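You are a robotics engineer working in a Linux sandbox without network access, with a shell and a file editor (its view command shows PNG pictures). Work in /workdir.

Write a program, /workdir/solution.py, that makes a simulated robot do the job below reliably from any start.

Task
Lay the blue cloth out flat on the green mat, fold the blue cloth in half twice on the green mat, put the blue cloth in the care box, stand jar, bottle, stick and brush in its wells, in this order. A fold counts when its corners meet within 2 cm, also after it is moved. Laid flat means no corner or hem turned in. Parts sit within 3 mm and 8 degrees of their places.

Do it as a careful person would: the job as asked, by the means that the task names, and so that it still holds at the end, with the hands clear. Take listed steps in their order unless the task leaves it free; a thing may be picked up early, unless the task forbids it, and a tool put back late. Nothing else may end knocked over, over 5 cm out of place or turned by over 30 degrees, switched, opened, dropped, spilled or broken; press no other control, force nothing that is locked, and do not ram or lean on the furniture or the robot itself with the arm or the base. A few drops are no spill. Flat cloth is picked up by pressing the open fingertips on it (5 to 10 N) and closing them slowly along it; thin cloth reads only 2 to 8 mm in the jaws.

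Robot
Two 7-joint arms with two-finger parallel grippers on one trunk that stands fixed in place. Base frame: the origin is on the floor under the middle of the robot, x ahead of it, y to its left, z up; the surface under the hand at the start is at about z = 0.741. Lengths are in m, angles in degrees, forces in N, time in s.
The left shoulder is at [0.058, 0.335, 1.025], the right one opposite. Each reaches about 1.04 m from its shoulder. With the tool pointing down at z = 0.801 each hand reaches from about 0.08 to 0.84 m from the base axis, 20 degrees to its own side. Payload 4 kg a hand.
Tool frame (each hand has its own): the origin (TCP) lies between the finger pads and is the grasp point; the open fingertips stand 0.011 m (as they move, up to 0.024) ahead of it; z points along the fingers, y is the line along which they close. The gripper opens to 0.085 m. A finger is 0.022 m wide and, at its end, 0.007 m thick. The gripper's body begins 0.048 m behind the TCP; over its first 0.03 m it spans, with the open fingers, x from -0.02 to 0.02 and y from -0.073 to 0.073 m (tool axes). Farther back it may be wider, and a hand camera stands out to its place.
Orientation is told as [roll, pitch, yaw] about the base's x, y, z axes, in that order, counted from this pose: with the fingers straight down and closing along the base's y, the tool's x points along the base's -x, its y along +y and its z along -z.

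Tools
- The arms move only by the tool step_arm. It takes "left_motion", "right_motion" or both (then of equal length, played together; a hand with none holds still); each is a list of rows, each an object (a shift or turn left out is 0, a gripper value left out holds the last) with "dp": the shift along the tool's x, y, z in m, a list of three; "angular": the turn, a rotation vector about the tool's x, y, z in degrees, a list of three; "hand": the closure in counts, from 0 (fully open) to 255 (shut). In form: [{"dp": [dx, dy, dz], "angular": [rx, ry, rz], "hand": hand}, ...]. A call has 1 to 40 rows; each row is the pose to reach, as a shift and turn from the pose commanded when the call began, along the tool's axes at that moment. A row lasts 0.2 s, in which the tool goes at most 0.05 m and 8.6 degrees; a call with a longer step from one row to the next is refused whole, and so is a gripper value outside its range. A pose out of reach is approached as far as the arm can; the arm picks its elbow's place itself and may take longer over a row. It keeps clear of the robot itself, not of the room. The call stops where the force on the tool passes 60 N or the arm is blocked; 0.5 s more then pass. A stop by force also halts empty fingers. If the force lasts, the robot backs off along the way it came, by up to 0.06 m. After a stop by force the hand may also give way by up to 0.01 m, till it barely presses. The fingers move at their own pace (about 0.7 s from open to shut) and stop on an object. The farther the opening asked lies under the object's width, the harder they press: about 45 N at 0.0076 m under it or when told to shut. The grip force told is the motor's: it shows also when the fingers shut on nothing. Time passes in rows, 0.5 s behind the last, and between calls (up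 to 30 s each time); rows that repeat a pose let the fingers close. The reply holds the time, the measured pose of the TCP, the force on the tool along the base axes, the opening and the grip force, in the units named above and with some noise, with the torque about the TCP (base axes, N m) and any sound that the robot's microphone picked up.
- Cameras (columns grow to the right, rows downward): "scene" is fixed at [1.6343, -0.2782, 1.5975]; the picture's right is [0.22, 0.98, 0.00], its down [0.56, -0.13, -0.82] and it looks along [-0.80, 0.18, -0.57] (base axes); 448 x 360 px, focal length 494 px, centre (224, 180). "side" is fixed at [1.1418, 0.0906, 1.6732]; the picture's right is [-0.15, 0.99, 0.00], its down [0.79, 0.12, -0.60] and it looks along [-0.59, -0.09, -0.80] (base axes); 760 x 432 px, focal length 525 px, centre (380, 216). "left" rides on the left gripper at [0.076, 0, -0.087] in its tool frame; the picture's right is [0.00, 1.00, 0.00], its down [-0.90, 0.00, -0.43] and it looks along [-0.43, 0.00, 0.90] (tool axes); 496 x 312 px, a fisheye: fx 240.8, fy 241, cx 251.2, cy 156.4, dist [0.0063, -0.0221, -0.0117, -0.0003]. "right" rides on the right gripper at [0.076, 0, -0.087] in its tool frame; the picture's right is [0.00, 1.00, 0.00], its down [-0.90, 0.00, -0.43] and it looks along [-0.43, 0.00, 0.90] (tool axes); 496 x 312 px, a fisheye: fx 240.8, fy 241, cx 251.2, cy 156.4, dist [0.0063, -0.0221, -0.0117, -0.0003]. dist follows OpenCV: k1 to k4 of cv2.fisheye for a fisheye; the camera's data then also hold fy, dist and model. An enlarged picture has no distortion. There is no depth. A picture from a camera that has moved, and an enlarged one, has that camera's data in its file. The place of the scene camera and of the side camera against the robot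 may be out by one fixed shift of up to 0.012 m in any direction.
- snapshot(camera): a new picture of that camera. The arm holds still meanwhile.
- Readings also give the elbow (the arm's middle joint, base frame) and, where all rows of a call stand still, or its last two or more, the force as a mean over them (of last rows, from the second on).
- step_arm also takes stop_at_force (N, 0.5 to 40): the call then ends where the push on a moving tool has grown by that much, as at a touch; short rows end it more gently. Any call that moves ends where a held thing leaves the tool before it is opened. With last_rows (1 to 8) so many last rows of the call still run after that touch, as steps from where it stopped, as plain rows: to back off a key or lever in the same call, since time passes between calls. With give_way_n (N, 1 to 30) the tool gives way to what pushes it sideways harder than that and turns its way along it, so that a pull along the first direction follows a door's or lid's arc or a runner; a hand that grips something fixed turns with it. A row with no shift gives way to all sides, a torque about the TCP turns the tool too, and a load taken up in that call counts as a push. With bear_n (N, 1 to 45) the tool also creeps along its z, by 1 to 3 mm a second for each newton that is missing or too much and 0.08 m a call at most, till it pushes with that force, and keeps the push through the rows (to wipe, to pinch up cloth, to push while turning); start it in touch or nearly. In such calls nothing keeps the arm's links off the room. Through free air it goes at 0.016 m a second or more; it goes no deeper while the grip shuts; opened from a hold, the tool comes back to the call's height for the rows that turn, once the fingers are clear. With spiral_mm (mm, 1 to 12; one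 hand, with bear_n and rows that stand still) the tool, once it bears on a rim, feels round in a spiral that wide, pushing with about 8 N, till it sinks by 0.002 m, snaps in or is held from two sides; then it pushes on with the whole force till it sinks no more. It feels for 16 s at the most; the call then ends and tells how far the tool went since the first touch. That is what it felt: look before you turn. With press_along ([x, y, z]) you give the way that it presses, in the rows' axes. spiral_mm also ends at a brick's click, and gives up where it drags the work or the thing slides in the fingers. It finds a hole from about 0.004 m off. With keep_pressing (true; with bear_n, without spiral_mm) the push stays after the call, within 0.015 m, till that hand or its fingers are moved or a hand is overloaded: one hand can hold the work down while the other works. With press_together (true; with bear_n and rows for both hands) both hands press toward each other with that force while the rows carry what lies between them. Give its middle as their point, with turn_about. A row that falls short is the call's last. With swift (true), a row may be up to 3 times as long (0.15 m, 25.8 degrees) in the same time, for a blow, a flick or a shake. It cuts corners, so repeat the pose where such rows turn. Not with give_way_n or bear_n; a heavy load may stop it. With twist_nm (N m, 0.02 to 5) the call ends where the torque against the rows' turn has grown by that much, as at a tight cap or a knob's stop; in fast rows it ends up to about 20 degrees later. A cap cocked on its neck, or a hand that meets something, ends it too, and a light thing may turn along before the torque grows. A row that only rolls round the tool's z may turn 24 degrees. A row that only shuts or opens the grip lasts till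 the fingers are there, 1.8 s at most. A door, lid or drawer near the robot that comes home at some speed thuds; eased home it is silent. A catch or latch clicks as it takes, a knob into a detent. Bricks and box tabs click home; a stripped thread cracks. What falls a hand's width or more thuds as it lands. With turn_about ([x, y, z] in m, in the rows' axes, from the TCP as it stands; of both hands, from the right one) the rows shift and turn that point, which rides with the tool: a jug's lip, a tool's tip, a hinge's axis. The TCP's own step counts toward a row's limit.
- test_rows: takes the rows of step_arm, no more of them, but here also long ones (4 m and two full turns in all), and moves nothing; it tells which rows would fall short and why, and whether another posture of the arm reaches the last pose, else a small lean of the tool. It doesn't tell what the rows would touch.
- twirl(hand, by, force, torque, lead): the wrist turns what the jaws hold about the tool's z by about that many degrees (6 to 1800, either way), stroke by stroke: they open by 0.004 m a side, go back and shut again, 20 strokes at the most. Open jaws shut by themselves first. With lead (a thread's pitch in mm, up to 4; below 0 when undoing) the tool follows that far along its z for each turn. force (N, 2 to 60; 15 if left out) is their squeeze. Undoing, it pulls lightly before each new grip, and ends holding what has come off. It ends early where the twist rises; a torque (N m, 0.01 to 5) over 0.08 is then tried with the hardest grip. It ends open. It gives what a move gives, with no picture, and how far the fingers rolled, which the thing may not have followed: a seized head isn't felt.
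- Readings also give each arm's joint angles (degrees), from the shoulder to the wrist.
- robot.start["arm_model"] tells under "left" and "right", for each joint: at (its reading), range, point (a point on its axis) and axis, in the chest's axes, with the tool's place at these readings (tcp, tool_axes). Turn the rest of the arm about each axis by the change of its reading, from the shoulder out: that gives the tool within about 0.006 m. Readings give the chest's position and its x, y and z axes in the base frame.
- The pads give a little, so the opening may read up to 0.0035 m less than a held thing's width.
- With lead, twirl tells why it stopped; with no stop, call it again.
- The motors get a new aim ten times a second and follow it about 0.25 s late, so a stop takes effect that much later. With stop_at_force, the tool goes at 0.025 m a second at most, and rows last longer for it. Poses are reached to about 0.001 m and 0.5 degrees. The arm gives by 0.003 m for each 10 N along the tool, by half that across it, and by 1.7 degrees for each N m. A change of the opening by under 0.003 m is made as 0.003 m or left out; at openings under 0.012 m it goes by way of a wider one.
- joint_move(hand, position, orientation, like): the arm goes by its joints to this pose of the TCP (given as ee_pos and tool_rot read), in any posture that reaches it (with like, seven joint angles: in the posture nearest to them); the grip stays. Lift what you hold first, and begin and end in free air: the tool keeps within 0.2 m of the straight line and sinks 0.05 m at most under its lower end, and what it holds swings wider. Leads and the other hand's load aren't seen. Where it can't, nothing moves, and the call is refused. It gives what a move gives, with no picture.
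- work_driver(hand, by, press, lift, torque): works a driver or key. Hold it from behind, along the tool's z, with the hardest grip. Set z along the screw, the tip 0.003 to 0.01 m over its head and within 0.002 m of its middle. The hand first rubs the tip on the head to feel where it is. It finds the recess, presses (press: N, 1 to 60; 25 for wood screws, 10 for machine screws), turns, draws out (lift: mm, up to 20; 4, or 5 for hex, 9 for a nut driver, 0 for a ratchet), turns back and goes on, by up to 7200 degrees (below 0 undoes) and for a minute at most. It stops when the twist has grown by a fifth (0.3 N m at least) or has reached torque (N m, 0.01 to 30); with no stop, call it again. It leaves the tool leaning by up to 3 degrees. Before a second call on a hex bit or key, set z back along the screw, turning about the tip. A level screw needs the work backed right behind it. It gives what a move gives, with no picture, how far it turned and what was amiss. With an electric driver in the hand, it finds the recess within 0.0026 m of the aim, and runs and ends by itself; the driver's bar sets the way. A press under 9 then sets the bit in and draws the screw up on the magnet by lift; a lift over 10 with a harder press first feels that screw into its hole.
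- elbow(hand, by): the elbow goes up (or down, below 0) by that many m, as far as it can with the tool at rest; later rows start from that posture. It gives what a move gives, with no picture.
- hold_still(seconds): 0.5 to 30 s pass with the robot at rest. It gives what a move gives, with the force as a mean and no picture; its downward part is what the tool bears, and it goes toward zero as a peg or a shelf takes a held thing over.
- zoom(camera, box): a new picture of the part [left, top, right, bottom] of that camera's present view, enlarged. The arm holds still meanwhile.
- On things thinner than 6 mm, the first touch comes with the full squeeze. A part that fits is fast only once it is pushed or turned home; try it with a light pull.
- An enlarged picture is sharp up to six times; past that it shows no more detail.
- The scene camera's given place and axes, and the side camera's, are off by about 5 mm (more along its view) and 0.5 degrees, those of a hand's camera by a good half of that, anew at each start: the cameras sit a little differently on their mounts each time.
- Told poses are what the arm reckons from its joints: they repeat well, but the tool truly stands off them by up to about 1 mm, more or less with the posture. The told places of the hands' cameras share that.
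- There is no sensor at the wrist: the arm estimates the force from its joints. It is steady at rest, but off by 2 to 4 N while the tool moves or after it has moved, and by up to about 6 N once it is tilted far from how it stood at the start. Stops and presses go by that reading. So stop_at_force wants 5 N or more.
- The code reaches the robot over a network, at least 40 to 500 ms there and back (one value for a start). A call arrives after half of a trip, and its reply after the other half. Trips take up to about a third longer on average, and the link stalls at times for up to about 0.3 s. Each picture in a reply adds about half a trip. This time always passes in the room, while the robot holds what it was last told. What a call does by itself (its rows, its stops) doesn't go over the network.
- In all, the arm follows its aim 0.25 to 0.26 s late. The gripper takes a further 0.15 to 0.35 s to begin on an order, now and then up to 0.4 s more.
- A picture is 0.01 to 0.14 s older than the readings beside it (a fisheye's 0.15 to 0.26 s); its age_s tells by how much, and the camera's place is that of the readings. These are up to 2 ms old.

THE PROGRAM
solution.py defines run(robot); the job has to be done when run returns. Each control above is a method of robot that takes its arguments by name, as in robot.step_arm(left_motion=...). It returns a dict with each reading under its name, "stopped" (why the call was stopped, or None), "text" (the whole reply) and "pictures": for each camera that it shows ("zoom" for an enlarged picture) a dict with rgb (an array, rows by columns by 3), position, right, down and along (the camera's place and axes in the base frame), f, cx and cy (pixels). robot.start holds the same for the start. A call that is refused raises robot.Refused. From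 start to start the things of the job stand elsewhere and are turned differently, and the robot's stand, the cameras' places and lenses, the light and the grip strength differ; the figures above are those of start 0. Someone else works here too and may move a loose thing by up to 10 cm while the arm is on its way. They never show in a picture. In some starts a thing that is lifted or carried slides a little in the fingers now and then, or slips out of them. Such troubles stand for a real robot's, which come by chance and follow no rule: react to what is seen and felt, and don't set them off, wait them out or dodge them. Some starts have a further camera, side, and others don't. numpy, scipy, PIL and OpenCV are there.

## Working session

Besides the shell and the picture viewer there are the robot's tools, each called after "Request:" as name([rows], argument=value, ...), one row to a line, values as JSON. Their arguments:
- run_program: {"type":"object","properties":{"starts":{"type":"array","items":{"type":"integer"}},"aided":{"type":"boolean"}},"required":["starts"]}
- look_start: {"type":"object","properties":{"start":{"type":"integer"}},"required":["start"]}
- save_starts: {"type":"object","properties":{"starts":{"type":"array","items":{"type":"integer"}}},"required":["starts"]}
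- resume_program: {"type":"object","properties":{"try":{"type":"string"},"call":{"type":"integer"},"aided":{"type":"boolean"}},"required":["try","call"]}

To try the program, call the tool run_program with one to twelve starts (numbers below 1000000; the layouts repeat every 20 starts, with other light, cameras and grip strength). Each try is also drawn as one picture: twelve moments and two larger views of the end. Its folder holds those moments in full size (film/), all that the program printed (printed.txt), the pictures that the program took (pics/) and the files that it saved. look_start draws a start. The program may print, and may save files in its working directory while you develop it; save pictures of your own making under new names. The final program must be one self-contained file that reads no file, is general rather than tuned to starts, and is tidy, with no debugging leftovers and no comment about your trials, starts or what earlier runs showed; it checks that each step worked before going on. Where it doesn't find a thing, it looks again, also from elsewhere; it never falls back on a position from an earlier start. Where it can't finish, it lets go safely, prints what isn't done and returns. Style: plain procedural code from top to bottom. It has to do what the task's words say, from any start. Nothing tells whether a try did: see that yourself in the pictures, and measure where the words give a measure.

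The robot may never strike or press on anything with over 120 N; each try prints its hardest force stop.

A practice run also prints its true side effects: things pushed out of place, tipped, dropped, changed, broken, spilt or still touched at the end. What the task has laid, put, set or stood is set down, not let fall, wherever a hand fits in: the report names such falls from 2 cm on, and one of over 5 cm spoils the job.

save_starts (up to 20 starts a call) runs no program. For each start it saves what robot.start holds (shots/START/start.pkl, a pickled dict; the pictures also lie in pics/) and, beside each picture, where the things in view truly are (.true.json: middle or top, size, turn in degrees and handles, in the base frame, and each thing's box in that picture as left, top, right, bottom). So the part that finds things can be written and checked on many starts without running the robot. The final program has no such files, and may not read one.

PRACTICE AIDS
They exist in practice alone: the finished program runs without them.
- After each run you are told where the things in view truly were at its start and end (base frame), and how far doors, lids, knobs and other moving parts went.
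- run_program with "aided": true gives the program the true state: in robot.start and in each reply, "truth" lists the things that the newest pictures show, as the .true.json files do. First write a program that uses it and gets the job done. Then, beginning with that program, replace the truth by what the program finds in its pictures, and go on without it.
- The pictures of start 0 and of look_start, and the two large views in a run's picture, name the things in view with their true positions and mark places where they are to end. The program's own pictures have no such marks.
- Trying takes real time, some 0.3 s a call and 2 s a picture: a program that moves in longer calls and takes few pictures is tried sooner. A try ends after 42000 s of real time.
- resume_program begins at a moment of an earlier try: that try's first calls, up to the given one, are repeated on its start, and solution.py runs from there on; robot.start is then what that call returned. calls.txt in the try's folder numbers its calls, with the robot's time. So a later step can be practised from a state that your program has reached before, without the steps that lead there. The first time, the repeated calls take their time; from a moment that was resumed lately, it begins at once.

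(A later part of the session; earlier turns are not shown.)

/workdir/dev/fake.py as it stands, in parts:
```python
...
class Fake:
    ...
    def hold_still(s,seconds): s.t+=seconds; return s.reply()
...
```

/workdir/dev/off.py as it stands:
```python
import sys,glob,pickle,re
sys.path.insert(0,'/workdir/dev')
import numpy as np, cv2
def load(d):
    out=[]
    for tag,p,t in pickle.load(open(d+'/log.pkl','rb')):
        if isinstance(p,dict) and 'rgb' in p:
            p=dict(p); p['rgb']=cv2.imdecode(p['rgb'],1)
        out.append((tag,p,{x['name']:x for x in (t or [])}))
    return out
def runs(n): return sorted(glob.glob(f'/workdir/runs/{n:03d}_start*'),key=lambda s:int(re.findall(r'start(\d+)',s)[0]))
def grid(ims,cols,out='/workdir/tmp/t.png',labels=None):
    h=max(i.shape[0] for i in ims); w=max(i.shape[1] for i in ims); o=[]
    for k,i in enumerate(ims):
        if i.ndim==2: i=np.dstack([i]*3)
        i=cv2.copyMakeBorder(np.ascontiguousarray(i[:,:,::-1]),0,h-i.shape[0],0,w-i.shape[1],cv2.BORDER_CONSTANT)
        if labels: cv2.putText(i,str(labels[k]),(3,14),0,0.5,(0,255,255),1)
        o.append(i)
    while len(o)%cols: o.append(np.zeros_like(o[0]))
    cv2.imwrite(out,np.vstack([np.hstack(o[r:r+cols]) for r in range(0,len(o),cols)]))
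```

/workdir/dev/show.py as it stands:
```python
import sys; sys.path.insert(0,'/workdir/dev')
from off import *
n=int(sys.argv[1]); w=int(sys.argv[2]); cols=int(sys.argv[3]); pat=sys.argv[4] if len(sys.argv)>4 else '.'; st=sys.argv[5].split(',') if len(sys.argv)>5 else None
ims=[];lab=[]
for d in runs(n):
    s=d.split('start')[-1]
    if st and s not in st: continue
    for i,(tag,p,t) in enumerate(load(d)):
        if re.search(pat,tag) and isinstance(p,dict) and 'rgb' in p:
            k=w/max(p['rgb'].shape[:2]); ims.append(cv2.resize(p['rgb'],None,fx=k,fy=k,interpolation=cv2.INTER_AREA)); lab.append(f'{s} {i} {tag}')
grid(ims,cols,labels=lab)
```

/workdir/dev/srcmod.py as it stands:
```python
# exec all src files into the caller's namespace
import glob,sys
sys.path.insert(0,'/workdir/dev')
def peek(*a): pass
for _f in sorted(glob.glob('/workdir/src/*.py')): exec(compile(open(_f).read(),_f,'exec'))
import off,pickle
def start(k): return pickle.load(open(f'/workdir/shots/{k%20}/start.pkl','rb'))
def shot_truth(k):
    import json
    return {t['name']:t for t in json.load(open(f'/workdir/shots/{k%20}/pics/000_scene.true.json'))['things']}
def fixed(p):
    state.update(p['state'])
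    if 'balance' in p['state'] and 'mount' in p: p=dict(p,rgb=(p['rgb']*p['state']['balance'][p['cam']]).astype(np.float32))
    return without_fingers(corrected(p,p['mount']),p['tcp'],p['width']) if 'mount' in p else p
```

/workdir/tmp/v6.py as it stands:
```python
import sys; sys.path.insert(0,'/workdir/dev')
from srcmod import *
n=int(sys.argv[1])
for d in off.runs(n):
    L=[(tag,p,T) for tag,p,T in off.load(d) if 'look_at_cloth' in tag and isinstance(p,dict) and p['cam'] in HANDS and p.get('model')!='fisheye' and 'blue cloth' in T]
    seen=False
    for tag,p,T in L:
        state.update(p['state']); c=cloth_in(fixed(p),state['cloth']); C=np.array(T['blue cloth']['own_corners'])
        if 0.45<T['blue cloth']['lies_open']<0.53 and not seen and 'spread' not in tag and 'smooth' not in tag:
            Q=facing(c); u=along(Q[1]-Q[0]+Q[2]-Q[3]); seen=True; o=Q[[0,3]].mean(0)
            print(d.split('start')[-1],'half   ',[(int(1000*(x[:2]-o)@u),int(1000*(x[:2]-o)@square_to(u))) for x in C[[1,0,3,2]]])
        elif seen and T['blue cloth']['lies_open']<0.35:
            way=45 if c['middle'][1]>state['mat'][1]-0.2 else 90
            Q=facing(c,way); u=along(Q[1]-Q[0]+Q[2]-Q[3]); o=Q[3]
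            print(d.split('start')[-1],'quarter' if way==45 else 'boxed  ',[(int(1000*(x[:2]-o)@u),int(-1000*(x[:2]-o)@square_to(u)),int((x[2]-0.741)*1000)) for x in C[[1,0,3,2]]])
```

Request:
run_program(starts=[32,33,34,22,24,37,38,28,27,23,26,31], aided=true)

```text
start 32: the program ran to its end; ended at 232 s after 92 calls; force stops 0; side effects: none; picture: runs/031_start32/film.png
truly, at the start (base frame, m): blue cloth middle [0.713, 0.323, 0.759], its own corners [[0.598, 0.373, 0.741], [0.691, 0.337, 0.74], [0.861, 0.322, 0.741], [0.672, 0.295, 0.741]], 27% lying open; green mat top [0.61, 0.0, 0.741], turned -90.0 degrees; care box top [0.615, -0.345, 0.746], turned -90.0 degrees; polish jar middle [0.488, 0.265, 0.763], turned -58.0 degrees; dip bottle middle [0.478, 0.441, 0.777], turned 162.0 degrees; rouge stick middle [0.429, 0.347, 0.769], turned -129.0 degrees; dusting brush middle [0.505, 0.332, 0.777], turned -176.0 degrees
truly, at the end (base frame, m): blue cloth middle [0.566, 0.007, 0.744], its own corners [[0.42, 0.154, 0.744], [0.704, 0.163, 0.747], [0.732, -0.14, 0.742], [0.418, -0.147, 0.742]], 92% lying open; green mat top [0.61, 0.0, 0.741], turned -90.0 degrees; care box top [0.615, -0.346, 0.746], turned -90.0 degrees; polish jar middle [0.488, 0.265, 0.763], turned -58.0 degrees; dip bottle middle [0.478, 0.441, 0.777], turned 162.0 degrees; rouge stick middle [0.429, 0.347, 0.769], turned -129.0 degrees; dusting brush middle [0.505, 0.332, 0.777], turned -176.0 degrees
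  ! 152.6 smooth/stretch_out stopped in row 3 (right hand): the held thing left the tool; the comma 
  ! 160.1 stretch_out/lift stopped in row 4 (left hand): the held thing left the tool; the comman 
cloth_part 231.6 time
[] (0.22, 177.3)

start 33: the program ran to its end; ended at 302 s after 145 calls; force stops 0; side effects: none; picture: runs/031_start33/film.png
truly, at the start (base frame, m): blue cloth middle [0.749, 0.252, 0.758], its own corners [[0.657, 0.335, 0.748], [0.724, 0.258, 0.74], [0.906, 0.21, 0.741], [0.673, 0.228, 0.744]], 30% lying open; green mat top [0.61, 0.0, 0.741], turned -90.0 degrees; care box top [0.615, -0.345, 0.746], turned -90.0 degrees; polish jar middle [0.689, 0.389, 0.763], turned -101.0 degrees; dip bottle middle [0.574, 0.256, 0.777], turned 81.0 degrees; rouge stick middle [0.492, 0.294, 0.769], turned -165.0 degrees; dusting brush middle [0.452, 0.439, 0.777], turned 69.0 degrees; walnut care box middle [0.58, -0.345, 0.755], turned -90.0 degrees
truly, at the end (base frame, m): blue cloth middle [0.586, 0.012, 0.746], its own corners [[0.502, 0.154, 0.744], [0.741, -0.027, 0.743], [0.755, -0.037, 0.742], [0.543, 0.155, 0.745]], 49% lying open; green mat top [0.61, 0.0, 0.741], turned -90.0 degrees; care box top [0.615, -0.345, 0.746], turned -90.0 degrees; polish jar middle [0.689, 0.389, 0.763], turned -101.0 degrees; dip bottle middle [0.574, 0.256, 0.777], turned 81.0 degrees; rouge stick middle [0.492, 0.294, 0.769], turned -165.0 degrees; dusting brush middle [0.452, 0.439, 0.777], turned 69.0 degrees; walnut care box middle [0.58, -0.345, 0.755], turned -90.0 degrees
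  ! 141.9 knead/bear stopped in row 3 (left hand): the held thing left the tool; the comman 
  ! 284.9 cloth_part/stow_cloth stopped in row 4 (right hand): the held thing left the tool; the comma 
[(133.3, (0.96, [296, 442, 314, 313, 430, 311])), (True, [283, 436, 316, 317, 420, 293]), (True, [301, 318, 42, 16, 270, 286]), (False, [300, 317, 41, 17, 269, 286])] (0.162, 267.7)

start 34: the program ran to its end; ended at 214 s after 89 calls; force stops 0; side effects: none; picture: runs/031_start34/film.png
truly, at the start (base frame, m): blue cloth middle [0.784, 0.129, 0.759], its own corners [[0.684, 0.187, 0.741], [0.757, 0.134, 0.741], [0.944, 0.111, 0.741], [0.74, 0.118, 0.755]], 24% lying open; green mat top [0.66, -0.1, 0.741], turned -90.0 degrees; care box top [0.665, -0.445, 0.746], turned -90.0 degrees; polish jar middle [0.49, 0.242, 0.763], turned -56.0 degrees; dip bottle middle [0.589, 0.166, 0.777], turned 71.0 degrees; rouge stick middle [0.728, 0.282, 0.769], turned 176.0 degrees; dusting brush middle [0.498, 0.157, 0.777], turned 17.0 degrees; walnut care box middle [0.63, -0.445, 0.755], turned -90.0 degrees
truly, at the end (base frame, m): blue cloth middle [0.625, -0.084, 0.744], its own corners [[0.484, 0.083, 0.742], [0.785, 0.055, 0.742], [0.768, -0.253, 0.742], [0.481, -0.234, 0.742]], 92% lying open; green mat top [0.66, -0.1, 0.741], turned -90.0 degrees; care box top [0.665, -0.445, 0.746], turned -90.0 degrees; polish jar middle [0.49, 0.242, 0.763], turned -56.0 degrees; dip bottle middle [0.589, 0.166, 0.777], turned 71.0 degrees; rouge stick middle [0.728, 0.282, 0.769], turned 176.0 degrees; dusting brush middle [0.498, 0.157, 0.777], turned 17.0 degrees
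  ! 149.4 smooth/look_at_cloth None ['row 2 (row 2: the arm would meet the other arm; short by 0.042 m and 0.0 degrees)']
  ! 150.5 unwind/lift None ['row 2 (row 2: the arm would meet the other arm; short by 0.014 m and 0.0 degrees)']
cloth_part 214.1 time
[] (0.275, 167.5)

start 22: the program ran to its end; ended at 298 s after 143 calls; force stops 0; side effects: none; picture: runs/031_start22/film.png
truly, at the start (base frame, m): blue cloth middle [0.689, 0.198, 0.759], its own corners [[0.575, 0.231, 0.741], [0.663, 0.201, 0.74], [0.843, 0.229, 0.741], [0.653, 0.122, 0.741]], 28% lying open; green mat top [0.56, -0.1, 0.741], turned -90.0 degrees; care box top [0.565, -0.445, 0.746], turned -90.0 degrees; polish jar middle [0.515, 0.188, 0.763], turned 91.0 degrees; dip bottle middle [0.401, 0.339, 0.777], turned 24.0 degrees; rouge stick middle [0.5, 0.245, 0.769], turned 130.0 degrees; dusting brush middle [0.446, 0.227, 0.777], turned -143.0 degrees
truly, at the end (base frame, m): blue cloth middle [0.561, -0.424, 0.753], its own corners [[0.644, -0.329, 0.777], [0.627, -0.388, 0.75], [0.622, -0.349, 0.747], [0.624, -0.346, 0.763]], 30% lying open; green mat top [0.56, -0.1, 0.741], turned -90.0 degrees; care box top [0.565, -0.445, 0.746], turned -90.0 degrees; polish jar middle [0.515, 0.188, 0.763], turned 91.0 degrees; dip bottle middle [0.401, 0.339, 0.777], turned 24.0 degrees; rouge stick middle [0.5, 0.245, 0.769], turned 130.0 degrees; dusting brush middle [0.446, 0.227, 0.777], turned -143.0 degrees; walnut care box middle [0.53, -0.445, 0.755], turned -90.0 degrees
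  ! 136.7 stretch_out/lift stopped in row 4 (left hand): the held thing left the tool; the comman 
[(142.1, (0.99, [306, 448, 314, 314, 435, 314])), (True, [11, 324, 318, 313, 307, 6]), (True, [40, 64, 32, 52, 22, 36]), (True, [67, 42, 30, 39, 44, 16])] (0.209, 294.1)

start 24: the program ran to its end; ended at 216 s after 87 calls; force stops 0; side effects: none; picture: runs/031_start24/film.png
truly, at the start (base frame, m): blue cloth middle [0.75, 0.194, 0.758], its own corners [[0.632, 0.23, 0.741], [0.715, 0.162, 0.741], [0.896, 0.226, 0.741], [0.72, 0.146, 0.741]], 27% lying open; green mat top [0.61, -0.1, 0.741], turned -90.0 degrees; care box top [0.615, -0.445, 0.746], turned -90.0 degrees; polish jar middle [0.516, 0.341, 0.763], turned 37.0 degrees; dip bottle middle [0.445, 0.187, 0.777], turned -8.0 degrees; rouge stick middle [0.426, 0.27, 0.769], turned -152.0 degrees; dusting brush middle [0.559, 0.205, 0.777], turned 16.0 degrees
truly, at the end (base frame, m): blue cloth middle [0.52, -0.097, 0.743], its own corners [[0.594, 0.064, 0.742], [0.591, 0.055, 0.743], [0.593, -0.255, 0.743], [0.594, -0.255, 0.742]], 50% lying open; green mat top [0.61, -0.1, 0.741], turned -90.0 degrees; care box top [0.615, -0.445, 0.746], turned -90.0 degrees; polish jar middle [0.516, 0.341, 0.763], turned 37.0 degrees; dip bottle middle [0.445, 0.187, 0.777], turned -8.0 degrees; rouge stick middle [0.426, 0.27, 0.769], turned -152.0 degrees; dusting brush middle [0.559, 0.205, 0.777], turned 16.0 degrees; walnut care box middle [0.58, -0.445, 0.755], turned -90.0 degrees
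[(146.2, (1.0, [315, 446, 318, 309, 441, 312])), (True, [10, 319, 319, 310, 310, 1]), (False, [10, 319, 319, 310, 310, 1])] (0.296, 180.0)

start 37: the program ran to its end; ended at 268 s after 128 calls; force stops 0; side effects: none; picture: runs/031_start37/film.png
truly, at the start (base frame, m): blue cloth middle [0.613, 0.265, 0.759], its own corners [[0.501, 0.291, 0.741], [0.598, 0.26, 0.741], [0.76, 0.239, 0.741], [0.581, 0.205, 0.742]], 25% lying open; green mat top [0.51, 0.0, 0.741], turned -90.0 degrees; care box top [0.515, -0.345, 0.746], turned -90.0 degrees; polish jar middle [0.437, 0.299, 0.763], turned 124.0 degrees; dip bottle middle [0.368, 0.442, 0.777], turned 24.0 degrees; rouge stick middle [0.33, 0.316, 0.769], turned -4.0 degrees; dusting brush middle [0.459, 0.394, 0.777], turned 49.0 degrees; walnut care box middle [0.48, -0.345, 0.755], turned -90.0 degrees
truly, at the end (base frame, m): blue cloth middle [0.535, 0.0, 0.745], its own corners [[0.644, 0.019, 0.744], [0.629, -0.012, 0.745], [0.64, -0.015, 0.742], [0.641, 0.016, 0.742]], 27% lying open; green mat top [0.51, 0.0, 0.741], turned -90.0 degrees; care box top [0.515, -0.345, 0.746], turned -90.0 degrees; polish jar middle [0.437, 0.299, 0.763], turned 124.0 degrees; dip bottle middle [0.368, 0.442, 0.777], turned 24.0 degrees; rouge stick middle [0.33, 0.316, 0.769], turned -4.0 degrees; dusting brush middle [0.459, 0.394, 0.777], turned 49.0 degrees; walnut care box middle [0.48, -0.345, 0.755], turned -90.0 degrees
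  ! 182.2 pinch/land None ['row 3 (row 3: the arm would meet the other arm; short by 0.022 m and 0.0 degrees)']
  ! 183.0 unwind/lift None ['row 1 (row 1: the arm would meet the other arm; short by 0.01 m and 0.0 degrees)']
  ! 258.4 cloth_part/stow_cloth stopped in row 4 (right hand): the held thing left the tool; the comma 
[(112.5, (1.0, [313, 450, 319, 312, 441, 315])), (True, [8, 321, 319, 313, 311, 2]), (True, [33, 34, 5, 10, 29, 31]), (False, [34, 34, 5, 12, 31, 31])] (0.196, 243.7)

start 38: the program ran to its end; ended at 288 s after 146 calls; force stops 0; side effects: none; picture: runs/031_start38/film.png
truly, at the start (base frame, m): blue cloth middle [0.674, 0.253, 0.756], its own corners [[0.553, 0.274, 0.741], [0.65, 0.244, 0.741], [0.796, 0.306, 0.741], [0.668, 0.153, 0.741]], 27% lying open; green mat top [0.56, -0.1, 0.741], turned -90.0 degrees; care box top [0.565, -0.445, 0.746], turned -90.0 degrees; polish jar middle [0.523, 0.321, 0.763], turned 146.0 degrees; dip bottle middle [0.53, 0.16, 0.777], turned 143.0 degrees; rouge stick middle [0.449, 0.273, 0.769], turned 174.0 degrees; dusting brush middle [0.38, 0.194, 0.777], turned -115.0 degrees; walnut care box middle [0.53, -0.445, 0.755], turned -90.0 degrees
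truly, at the end (base frame, m): blue cloth middle [0.57, -0.446, 0.75], its own corners [[0.658, -0.375, 0.75], [0.623, -0.372, 0.749], [0.655, -0.391, 0.747], [0.655, -0.376, 0.749]], 26% lying open; green mat top [0.56, -0.1, 0.741], turned -90.0 degrees; care box top [0.565, -0.445, 0.746], turned -90.0 degrees; polish jar middle [0.523, 0.321, 0.763], turned 146.0 degrees; dip bottle middle [0.53, 0.16, 0.777], turned 143.0 degrees; rouge stick middle [0.449, 0.273, 0.769], turned 174.0 degrees; dusting brush middle [0.38, 0.194, 0.777], turned -115.0 degrees; walnut care box middle [0.53, -0.445, 0.755], turned -90.0 degrees
[(148.6, (0.98, [308, 447, 319, 309, 438, 316])), (True, [10, 322, 317, 312, 307, 5]), (True, [37, 23, 4, 48, 33, 23]), (True, [35, 17, 3, 37, 32, 15])] (0.209, 258.9)

start 28: the program ran to its end; ended at 236 s after 98 calls; force stops 0; side effects: none; picture: runs/031_start28/film.png
truly, at the start (base frame, m): blue cloth middle [0.659, 0.123, 0.759], its own corners [[0.548, 0.148, 0.741], [0.644, 0.109, 0.741], [0.791, 0.177, 0.741], [0.623, 0.043, 0.742]], 29% lying open; green mat top [0.51, -0.15, 0.741], turned -90.0 degrees; care box top [0.515, -0.495, 0.746], turned -90.0 degrees; polish jar middle [0.332, 0.242, 0.763], turned 135.0 degrees; dip bottle middle [0.407, 0.249, 0.777], turned -65.0 degrees; rouge stick middle [0.376, 0.109, 0.769], turned 44.0 degrees; dusting brush middle [0.351, 0.154, 0.777], turned -10.0 degrees; walnut care box middle [0.48, -0.495, 0.755], turned -90.0 degrees
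truly, at the end (base frame, m): blue cloth middle [0.498, -0.132, 0.745], its own corners [[0.659, 0.012, 0.752], [0.626, -0.297, 0.745], [0.369, -0.288, 0.742], [0.372, 0.029, 0.742]], 87% lying open; green mat top [0.51, -0.15, 0.741], turned -90.0 degrees; care box top [0.515, -0.495, 0.746], turned -90.0 degrees; polish jar middle [0.332, 0.242, 0.763], turned 135.0 degrees; dip bottle middle [0.407, 0.249, 0.777], turned -65.0 degrees; rouge stick middle [0.376, 0.109, 0.769], turned 44.0 degrees; dusting brush middle [0.351, 0.154, 0.777], turned -10.0 degrees
  ! 99.6 pinch/lift stopped in row 2 (right hand): the held thing left the tool; the comma 
cloth_part 235.6 time
[] (0.361, 2.0)

start 27: the program ran to its end; ended at 348 s after 153 calls; force stops 0; side effects: none; picture: runs/031_start27/film.png
truly, at the start (base frame, m): blue cloth middle [0.707, 0.236, 0.76], its own corners [[0.593, 0.257, 0.741], [0.676, 0.227, 0.74], [0.841, 0.278, 0.741], [0.679, 0.177, 0.741]], 24% lying open; green mat top [0.61, -0.05, 0.741], turned -90.0 degrees; care box top [0.615, -0.395, 0.746], turned -90.0 degrees; polish jar middle [0.455, 0.283, 0.763], turned -108.0 degrees; dip bottle middle [0.606, 0.359, 0.777], turned -47.0 degrees; rouge stick middle [0.668, 0.375, 0.769], turned -21.0 degrees; dusting brush middle [0.575, 0.298, 0.777], turned 87.0 degrees; walnut care box middle [0.58, -0.395, 0.755], turned -90.0 degrees
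truly, at the end (base frame, m): blue cloth middle [0.612, -0.377, 0.754], its own corners [[0.677, -0.291, 0.774], [0.662, -0.313, 0.765], [0.692, -0.32, 0.751], [0.678, -0.291, 0.773]], 26% lying open; green mat top [0.61, -0.05, 0.741], turned -90.0 degrees; care box top [0.615, -0.395, 0.746], turned -90.0 degrees; polish jar middle [0.455, 0.283, 0.763], turned -108.0 degrees; dip bottle middle [0.606, 0.359, 0.777], turned -47.0 degrees; rouge stick middle [0.668, 0.375, 0.769], turned -21.0 degrees; dusting brush middle [0.575, 0.298, 0.777], turned 87.0 degrees; walnut care box middle [0.58, -0.395, 0.755], turned -90.0 degrees
  ! 89.8 let_go/lift stopped in row 3 (left hand): the held thing left the tool; the comman 
  ! 177.0 let_go/lift stopped in row 3 (left hand): the held thing left the tool; the comman 
[(181.6, (0.95, [301, 441, 314, 310, 426, 301])), (True, [10, 323, 314, 313, 304, 11]), (True, [46, 29, 4, 53, 48, 25]), (True, [28, 40, 1, 34, 28, 39])] (0.216, 315.0)

start 23: the program ran to its end; ended at 265 s after 129 calls; force stops 0; side effects: none; picture: runs/031_start23/film.png
truly, at the start (base frame, m): blue cloth middle [0.662, 0.196, 0.76], its own corners [[0.535, 0.237, 0.743], [0.641, 0.211, 0.741], [0.783, 0.225, 0.741], [0.626, 0.105, 0.742]], 28% lying open; green mat top [0.56, -0.05, 0.741], turned -90.0 degrees; care box top [0.565, -0.395, 0.746], turned -90.0 degrees; polish jar middle [0.419, 0.383, 0.763], turned 174.0 degrees; dip bottle middle [0.533, 0.378, 0.777], turned 17.0 degrees; rouge stick middle [0.445, 0.229, 0.769], turned 25.0 degrees; dusting brush middle [0.377, 0.237, 0.777], turned -53.0 degrees; walnut care box middle [0.53, -0.395, 0.755], turned -90.0 degrees
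truly, at the end (base frame, m): blue cloth middle [0.568, -0.395, 0.75], its own corners [[0.649, -0.318, 0.748], [0.623, -0.316, 0.755], [0.651, -0.335, 0.747], [0.643, -0.318, 0.747]], 25% lying open; green mat top [0.56, -0.05, 0.741], turned -90.0 degrees; care box top [0.566, -0.395, 0.746], turned -90.0 degrees; polish jar middle [0.419, 0.383, 0.763], turned 174.0 degrees; dip bottle middle [0.533, 0.378, 0.777], turned 17.0 degrees; rouge stick middle [0.445, 0.229, 0.769], turned 25.0 degrees; dusting brush middle [0.377, 0.237, 0.777], turned -53.0 degrees; walnut care box middle [0.53, -0.395, 0.755], turned -90.0 degrees
[(114.7, (0.98, [308, 446, 317, 308, 434, 312])), (True, [12, 320, 319, 310, 309, 3]), (True, [35, 31, 6, 57, 30, 32]), (True, [27, 17, 6, 35, 22, 19])] (0.19, 261.4)

start 26: the program ran to its end; ended at 213 s after 96 calls; force stops 0; side effects: care cloth is still touched; picture: runs/031_start26/film.png
truly, at the start (base frame, m): blue cloth middle [0.674, 0.183, 0.755], its own corners [[0.549, 0.17, 0.743], [0.65, 0.178, 0.741], [0.818, 0.254, 0.741], [0.642, 0.12, 0.741]], 27% lying open; green mat top [0.56, -0.1, 0.741], turned -90.0 degrees; care box top [0.565, -0.445, 0.746], turned -90.0 degrees; polish jar middle [0.378, 0.197, 0.763], turned -167.0 degrees; dip bottle middle [0.388, 0.259, 0.777], turned -66.0 degrees; rouge stick middle [0.548, 0.151, 0.769], turned 75.0 degrees; dusting brush middle [0.593, 0.341, 0.777], turned 109.0 degrees; walnut care box middle [0.53, -0.445, 0.755], turned -90.0 degrees
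truly, at the end (base frame, m): blue cloth middle [0.581, -0.074, 0.746], its own corners [[0.451, 0.095, 0.744], [0.685, 0.066, 0.745], [0.665, -0.242, 0.746], [0.427, -0.22, 0.744]], 78% lying open; green mat top [0.56, -0.1, 0.741], turned -90.0 degrees; care box top [0.565, -0.445, 0.746], turned -90.0 degrees; polish jar middle [0.378, 0.197, 0.763], turned -167.0 degrees; dip bottle middle [0.388, 0.259, 0.777], turned -66.0 degrees; rouge stick middle [0.548, 0.151, 0.769], turned 75.0 degrees; dusting brush middle [0.593, 0.341, 0.777], turned 109.0 degrees; walnut care box middle [0.53, -0.445, 0.755], turned -90.0 degrees
  ! 128.9 smooth/stretch_out stopped in row 3 (right hand): the held thing left the tool; the comma 
  ! 135.0 stretch_out/lift stopped in row 3 (left hand): the held thing left the tool; the comman 
  ! 156.1 stretch_out/lift stopped in row 4 (left hand): the held thing left the tool; the comman 
cloth_part 212.8 time
[] (0.284, 149.3)

start 31: the program ran to its end; ended at 206 s after 90 calls; force stops 0; side effects: none; picture: runs/031_start31/film.png
truly, at the start (base frame, m): blue cloth middle [0.699, 0.183, 0.76], its own corners [[0.586, 0.22, 0.741], [0.677, 0.184, 0.741], [0.845, 0.2, 0.741], [0.656, 0.139, 0.743]], 25% lying open; green mat top [0.56, -0.05, 0.741], turned -90.0 degrees; care box top [0.565, -0.395, 0.746], turned -90.0 degrees; polish jar middle [0.408, 0.33, 0.763], turned 129.0 degrees; dip bottle middle [0.427, 0.212, 0.777], turned 164.0 degrees; rouge stick middle [0.569, 0.233, 0.769], turned -92.0 degrees; dusting brush middle [0.404, 0.267, 0.777], turned 176.0 degrees; walnut care box middle [0.53, -0.395, 0.755], turned -90.0 degrees
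truly, at the end (base frame, m): blue cloth middle [0.544, -0.046, 0.745], its own corners [[0.415, 0.11, 0.743], [0.704, 0.098, 0.742], [0.68, -0.212, 0.742], [0.396, -0.167, 0.749]], 87% lying open; green mat top [0.56, -0.05, 0.741], turned -90.0 degrees; care box top [0.565, -0.395, 0.746], turned -90.0 degrees; polish jar middle [0.408, 0.33, 0.763], turned 129.0 degrees; dip bottle middle [0.427, 0.212, 0.777], turned 164.0 degrees; rouge stick middle [0.569, 0.233, 0.769], turned -92.0 degrees; dusting brush middle [0.404, 0.267, 0.777], turned 176.0 degrees
  ! 126.6 smooth/stretch_out stopped in row 3 (right hand): the held thing left the tool; the comma 
  ! 127.6 smooth/stretch_out None ['row 2 (row 2: the arm would meet the other arm; short by 0.01 m and 0.0 degrees)']
  ! 133.0 stretch_out/lift stopped in row 4 (left hand): the held thing left the tool; the comman 
cloth_part 206.2 time
[] (0.267, 137.5)
```

```bash
cd /workdir; for s in 22 24 37 38 27 23 33; do echo "== $s"; awk '/cloth \(0.(4[5-9]|5[0-3]),/&&/sides \[(15|16|31|32)/{f=1} f' runs/031_start$s/notes.txt | grep -vE "refined|stow| cloth " | sed -E 's/np.float64//g; s/^[0-9.]+ //' | cut -c1-110 | head -12 | tr '\n' ';' | sed -E 's/;(level|tipped|shaken)/\n\1/g'; echo; done; python3 dev/show.py 31 230 6 'bared|tipped|quarter' 22,37,38,23,27
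```

```text
== 22

== 24

== 37
pinch ('l', 0.0029, 3.1);hem moved -0.029;pinch ('r', 0.0023, 23.8);under 0.024 True 0.0023;unwind left [48.3, 32.5, -4.6, 96.7, -145.2, -40.1, 103.4];pinch ('l', 0.0029, 24.5)
level [[-5, -112, -7], [9, -145, -11], [14, -143, 14], [2, -125, 15]]
tipped [[-7, -112, -1], [5, -145, 0], [12, -143, 19], [-2, -125, 14]]
shaken [[-6, -111, 0], [7, -145, 0], [11, -143, 17], [-2, -125, 10]];hang 0.0029 0.0023;
== 38
pinch ('l', 0.0016, 40.5);hem moved -0.002;pinch ('r', 0.0016, 41.0);under 0.024 True 0.0016;pinch ('l', 0.0024, 40.9)
level [[45, -141, -25], [6, -136, -39], [7, -144, 5], [5, -128, 9]]
tipped [[45, -143, -17], [4, -138, -29], [7, -143, 12], [4, -128, 9]]
shaken [[39, -140, -17], [6, -138, -29], [10, -144, 11], [7, -129, 9]];hang 0.0024 0.0016;
== 27

== 23

== 33
```

View /workdir/tmp/t.png

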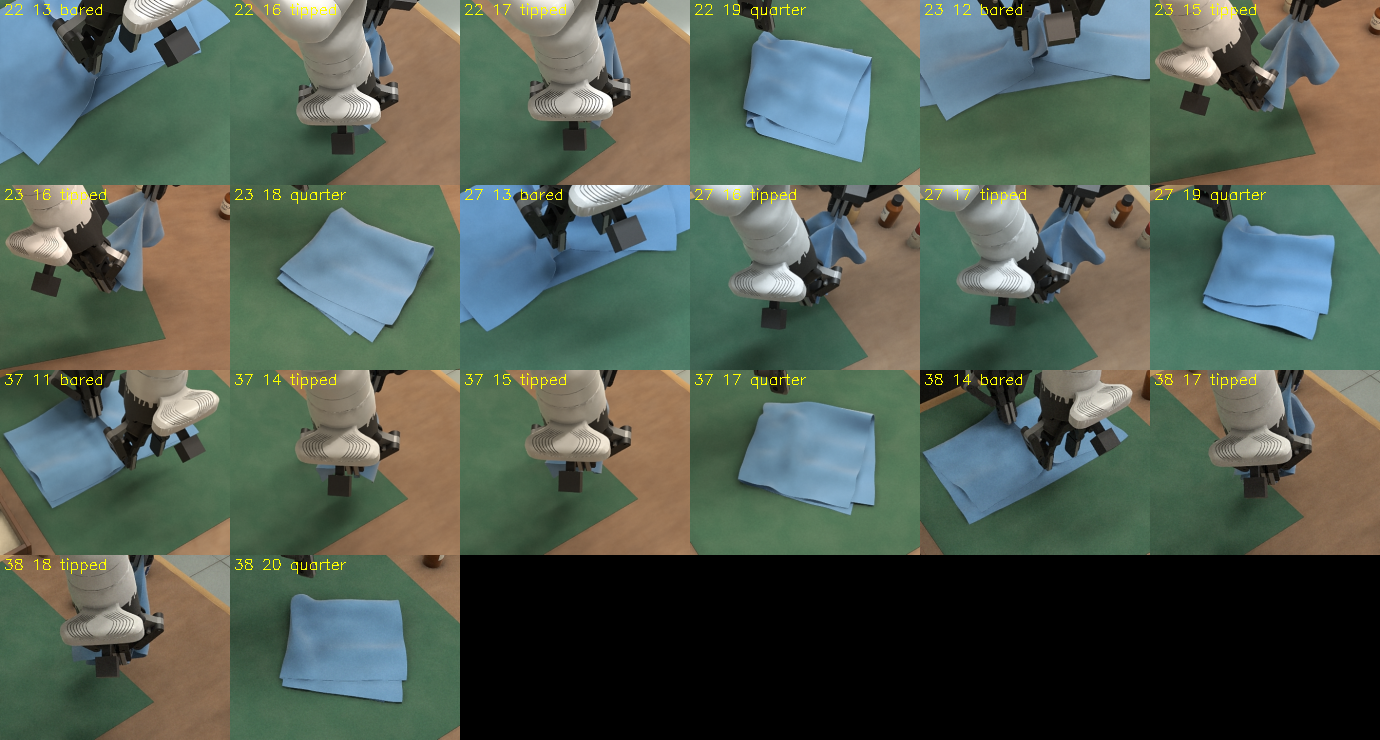

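```bash
cd /workdir; for s in 22 24 27 23 33; do echo "== $s"; tail -15 runs/031_start$s/notes.txt | grep -vE "refined|stow| cloth " | sed -E 's/np.float64//g; s/^[0-9.]+ //' | cut -c1-110 | tr '\n' ';' | sed -E 's/;(level|tipped|shaken)/\n\1/g'; echo; done; python3 tmp/v6.py 31; for s in 32 34 28 26 31; do echo "== $s"; grep -E " cloth | hem | haul|stretch" runs/031_start$s/notes.txt | sed -E 's/hem \[.*\] (-?1.0 neat .*)/hem \1/' | cut -c1-130 | tail -n +5; done
```

```text
== 22
pinch ('r', 0.002, 37.6);under 0.022 0.0 0.002;hem moved 0.0;pinch ('r', 0.002, 6.7);under 0.008 True 0.002;pinch ('l', 0.002, 37.7)
level [[20, -124, -27], [-12, -130, -55], [4, -131, 18], [50, -146, 28]]
tipped [[11, -118, -17], [-20, -134, -38], [5, -132, 20], [53, -147, 31]]
shaken [[-4, -105, -13], [-24, -135, -29], [5, -131, 20], [60, -150, 31]];hang 0.002 0.002;
== 24
haul;hem [0.6474, 0.0982] [0.7344, -0.1706] 1.0 neat True 0;pinch ('l', 0.0024, 5.9) ('r', 0.0016, 36.6);taut -0.0024 0.2831 [0.2, 1.2, 0.3] 0.0024 0.0016;hem [0.4747, 0.0741] [0.4627, -0.2132] -1.0 neat True 0;pinch ('l', 0.0024, 6.2) ('r', 0.002, 36.3);taut -0.0064 0.2872 [-0.1, -1.0, 0.6] 0.0024 0.002;pinch ('l', 0.002, 36.9) ('r', 0.0024, 4.7);pinch ('l', 0.0, 29.9);
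== 27
pinch ('r', 0.0024, 5.2);under 0.022 -0.004 0.0024;hem moved -0.004;pinch ('r', 0.0024, 4.1);under 0.008 True 0.0024;pinch ('l', 0.0024, 29.4)
level [[53, -145, -18], [3, -140, -23], [4, -142, 10], [1, -120, 26]]
tipped [[56, -148, -15], [1, -141, -20], [4, -142, 13], [8, -123, 37]]
shaken [[47, -144, -14], [0, -141, 0], [5, -142, 12], [11, -123, 42]];hang 0.0024 0.0024;
== 23
pinch ('r', 0.0023, 6.6);under 0.022 -0.001 0.0023;hem moved -0.001;pinch ('r', 0.002, 6.5);under 0.008 True 0.002;pinch ('l', 0.0027, 8.6)
level [[39, -149, -22], [0, -139, -29], [3, -144, 4], [1, -128, 6]]
tipped [[39, -151, -19], [0, -140, -24], [4, -144, 5], [-1, -128, 7]]
shaken [[30, -148, -14], [-1, -140, -17], [3, -144, 10], [-1, -126, 7]];hang 0.0027 0.002;
== 33
pinch ('l', 0.0195, 0.1) ('r', 0.018, 0.1);pinch ('l', 0.0021, 2.1);hem moved -0.016;pinch ('r', 0.0021, 19.7);under 0.024 True 0.0021;pinch ('l', 0.0021, 20.0)
level [[23, -135, -7], [307, -69, -70], [296, -125, -7], [0, -144, 9]]
tipped [[22, -136, 0], [307, -69, -71], [285, -129, 6], [0, -145, 11]]
shaken [[18, -135, 3], [312, -89, 23], [279, -128, 11], [0, -144, 14]];hang 0.0021 0.0021;
22 half    [(153, 152), (155, 163), (157, -154), (158, -160)]
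22 quarter [(151, 146, 3), (188, 161, 1), (170, 134, 1), (172, 99, 1)]
22 boxed   [(116, 147, 9), (174, 166, 36), (158, 145, 22), (155, 143, 6)]
23 half    [(153, 150), (158, 160), (158, -158), (157, -159)]
23 quarter [(169, 126, 9), (161, 159, 2), (160, 153, 1), (131, 167, 1)]
23 boxed   [(161, 134, 14), (159, 160, 7), (159, 154, 6), (142, 162, 6)]
24 half    [(156, 153), (159, 162), (158, -156), (157, -156)]
27 half    [(150, 151), (149, 161), (154, -152), (148, -161)]
27 quarter [(170, 106, 1), (157, 150, 1), (154, 151, 1), (130, 141, 1)]
27 boxed   [(146, 130, 24), (167, 145, 33), (167, 146, 32), (138, 159, 10)]
33 half    [(295, 77), (-4, 49), (26, 78), (312, 78)]
38 half    [(155, 152), (155, 162), (159, -154), (158, -159)]
38 quarter [(166, 124, 3), (159, 161, 4), (159, 157, 3), (136, 162, 1)]
38 boxed   [(153, 130, 8), (151, 165, 9), (150, 162, 8), (135, 163, 6)]
== 32
85.9 cloth (0.82, [261, 416, 315, 290, 388, 271]) sides [257, 310, 260, 313] gaps [15, 1, 2, 4] slack 63
85.9 hem -1.0 neat True 0
134.8 cloth (0.94, [311, 445, 300, 311, 428, 313]) sides [312, 316, 283, 316] gaps [7, 4, 2, 3] slack 34
134.8 stretch 13 0.0341
165.5 cloth (0.92, [307, 419, 314, 269, 428, 311]) sides [307, 313, 318, 274] gaps [6, 2, 10, 2] slack 42
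165.5 stretch 0 0.0415
188.5 cloth (0.96, [311, 441, 313, 299, 426, 304]) sides [306, 306, 311, 312] gaps [10, 3, 6, 2] slack 9
188.5 hem -1.0 neat True 0
== 34
80.4 cloth (0.9, [283, 422, 313, 295, 407, 282]) sides [290, 315, 290, 308] gaps [17, 3, 7, 6] slack 32
80.4 hem -1.0 neat True 0
120.8 cloth (0.96, [310, 441, 304, 305, 429, 311]) sides [313, 308, 319, 286] gaps [4, 7, 4, 2] slack 34
120.8 stretch 0 0.0336
170.0 cloth (0.94, [307, 439, 309, 305, 415, 287]) sides [314, 309, 295, 310] gaps [6, 7, 3, 14] slack 18
170.0 hem -1.0 neat True 0
== 28
81.3 cloth (0.7, [258, 358, 236, 240, 346, 261]) sides [258, 255, 285, 271] gaps [5, 9, 16, 5] slack 74
81.3 hem -1.0 neat True 0
107.8 cloth (0.67, [257, 354, 208, 238, 326, 258]) sides [275, 227, 284, 261] gaps [9, 12, 24, 7] slack 103
107.8 hem -1.0 neat True 1
153.5 cloth (0.6, [278, 379, 70, 230, 226, 309]) sides [306, 146, 311, 258] gaps [6, 31, 14, 1] slack 174
153.5 hem 1.0 neat True 0
193.1 cloth (0.77, [300, 395, 239, 240, 379, 308]) sides [320, 243, 309, 247] gaps [10, 7, 1, 8] slack 77
193.1 hem -1.0 neat True 0
== 26
74.8 cloth (0.85, [266, 420, 313, 305, 404, 280]) sides [252, 311, 288, 315] gaps [3, 2, 3, 10] slack 62
74.8 hem -1.0 neat True 0
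116.3 cloth (0.96, [296, 437, 319, 312, 441, 314]) sides [315, 294, 317, 319] gaps [5, 4, 1, 3] slack 24
116.3 stretch 6 0.0243
139.3 cloth (0.96, [306, 420, 296, 313, 444, 308]) sides [313, 292, 312, 320] gaps [8, 8, 4, 5] slack 24
139.3 stretch 6 0.0238
159.6 cloth (0.94, [286, 440, 314, 312, 427, 315]) sides [289, 303, 320, 311] gaps [1, 2, 4, 9] slack 22
159.6 hem 1.0 neat True 0
182.7 cloth (0.93, [286, 434, 317, 307, 421, 300]) sides [289, 313, 310, 307] gaps [2, 4, 3, 11] slack 25
182.7 hem 1.0 neat True 1
== 31
71.0 cloth (0.82, [263, 410, 310, 308, 398, 259]) sides [259, 313, 269, 312] gaps [6, 1, 5, 6] slack 56
71.0 hem -1.0 neat True 0
111.5 cloth (0.85, [264, 422, 295, 311, 409, 306]) sides [317, 258, 302, 285] gaps [10, 4, 5, 4] slack 50
111.5 stretch 6 0.0502
137.5 cloth (0.9, [304, 413, 296, 302, 428, 288]) sides [308, 302, 273, 315] gaps [8, 11, 10, 1] slack 41
137.5 stretch 13 0.0412
164.5 cloth (0.94, [294, 425, 309, 310, 436, 303]) sides [297, 295, 322, 311] gaps [2, 7, 8, 7] slack 22
164.5 hem -1.0 neat True 0
```

```bash
cd /workdir; cp -r src tmp/src_v031; cat > solution.py <<'E'
import time
def run(robot):
    print(time.strftime('%T')); robot.hold_still(seconds=3); print(time.strftime('%T'))
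E
```

```text
(no output)
```

Request:
resume_program(try="031_start24", call=1, aided=true)

```text
start 24: the program ran to its end; ended at 6 s after 1 calls; force stops 0; side effects: none; picture: runs/032_start24/film.png
truly, at the start (base frame, m): blue cloth middle [0.75, 0.194, 0.758], its own corners [[0.632, 0.23, 0.741], [0.715, 0.162, 0.741], [0.896, 0.226, 0.741], [0.72, 0.146, 0.741]], 27% lying open; green mat top [0.61, -0.1, 0.741], turned -90.0 degrees; care box top [0.615, -0.445, 0.746], turned -90.0 degrees; polish jar middle [0.516, 0.341, 0.763], turned 37.0 degrees; dip bottle middle [0.445, 0.187, 0.777], turned -8.0 degrees; rouge stick middle [0.426, 0.27, 0.769], turned -152.0 degrees; dusting brush middle [0.559, 0.205, 0.777], turned 16.0 degrees
truly, at the end (base frame, m): blue cloth middle [0.75, 0.194, 0.758], its own corners [[0.632, 0.23, 0.741], [0.715, 0.162, 0.741], [0.896, 0.226, 0.741], [0.72, 0.146, 0.741]], 27% lying open; green mat top [0.61, -0.1, 0.741], turned -90.0 degrees; care box top [0.615, -0.445, 0.746], turned -90.0 degrees; polish jar middle [0.516, 0.341, 0.763], turned 37.0 degrees; dip bottle middle [0.445, 0.187, 0.777], turned -8.0 degrees; rouge stick middle [0.426, 0.27, 0.769], turned -152.0 degrees; dusting brush middle [0.559, 0.205, 0.777], turned 16.0 degrees
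02:44:37
02:44:44
```

Request:
resume_program(try="031_start23", call=1, aided=true)

```text
start 23: the program ran to its end; ended at 6 s after 1 calls; force stops 0; side effects: none; picture: runs/033_start23/film.png
truly, at the start (base frame, m): blue cloth middle [0.662, 0.196, 0.76], its own corners [[0.535, 0.237, 0.743], [0.641, 0.211, 0.741], [0.783, 0.225, 0.741], [0.626, 0.105, 0.742]], 28% lying open; green mat top [0.56, -0.05, 0.741], turned -90.0 degrees; care box top [0.565, -0.395, 0.746], turned -90.0 degrees; polish jar middle [0.419, 0.383, 0.763], turned 174.0 degrees; dip bottle middle [0.533, 0.378, 0.777], turned 17.0 degrees; rouge stick middle [0.445, 0.229, 0.769], turned 25.0 degrees; dusting brush middle [0.377, 0.237, 0.777], turned -53.0 degrees; walnut care box middle [0.53, -0.395, 0.755], turned -90.0 degrees
truly, at the end (base frame, m): blue cloth middle [0.662, 0.196, 0.76], its own corners [[0.535, 0.237, 0.743], [0.641, 0.211, 0.741], [0.783, 0.225, 0.741], [0.626, 0.105, 0.742]], 28% lying open; green mat top [0.56, -0.05, 0.741], turned -90.0 degrees; care box top [0.565, -0.395, 0.746], turned -90.0 degrees; polish jar middle [0.419, 0.383, 0.763], turned 174.0 degrees; dip bottle middle [0.533, 0.378, 0.777], turned 17.0 degrees; rouge stick middle [0.445, 0.229, 0.769], turned 25.0 degrees; dusting brush middle [0.377, 0.237, 0.777], turned -53.0 degrees; walnut care box middle [0.53, -0.395, 0.755], turned -90.0 degrees
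02:45:46
02:45:53
```

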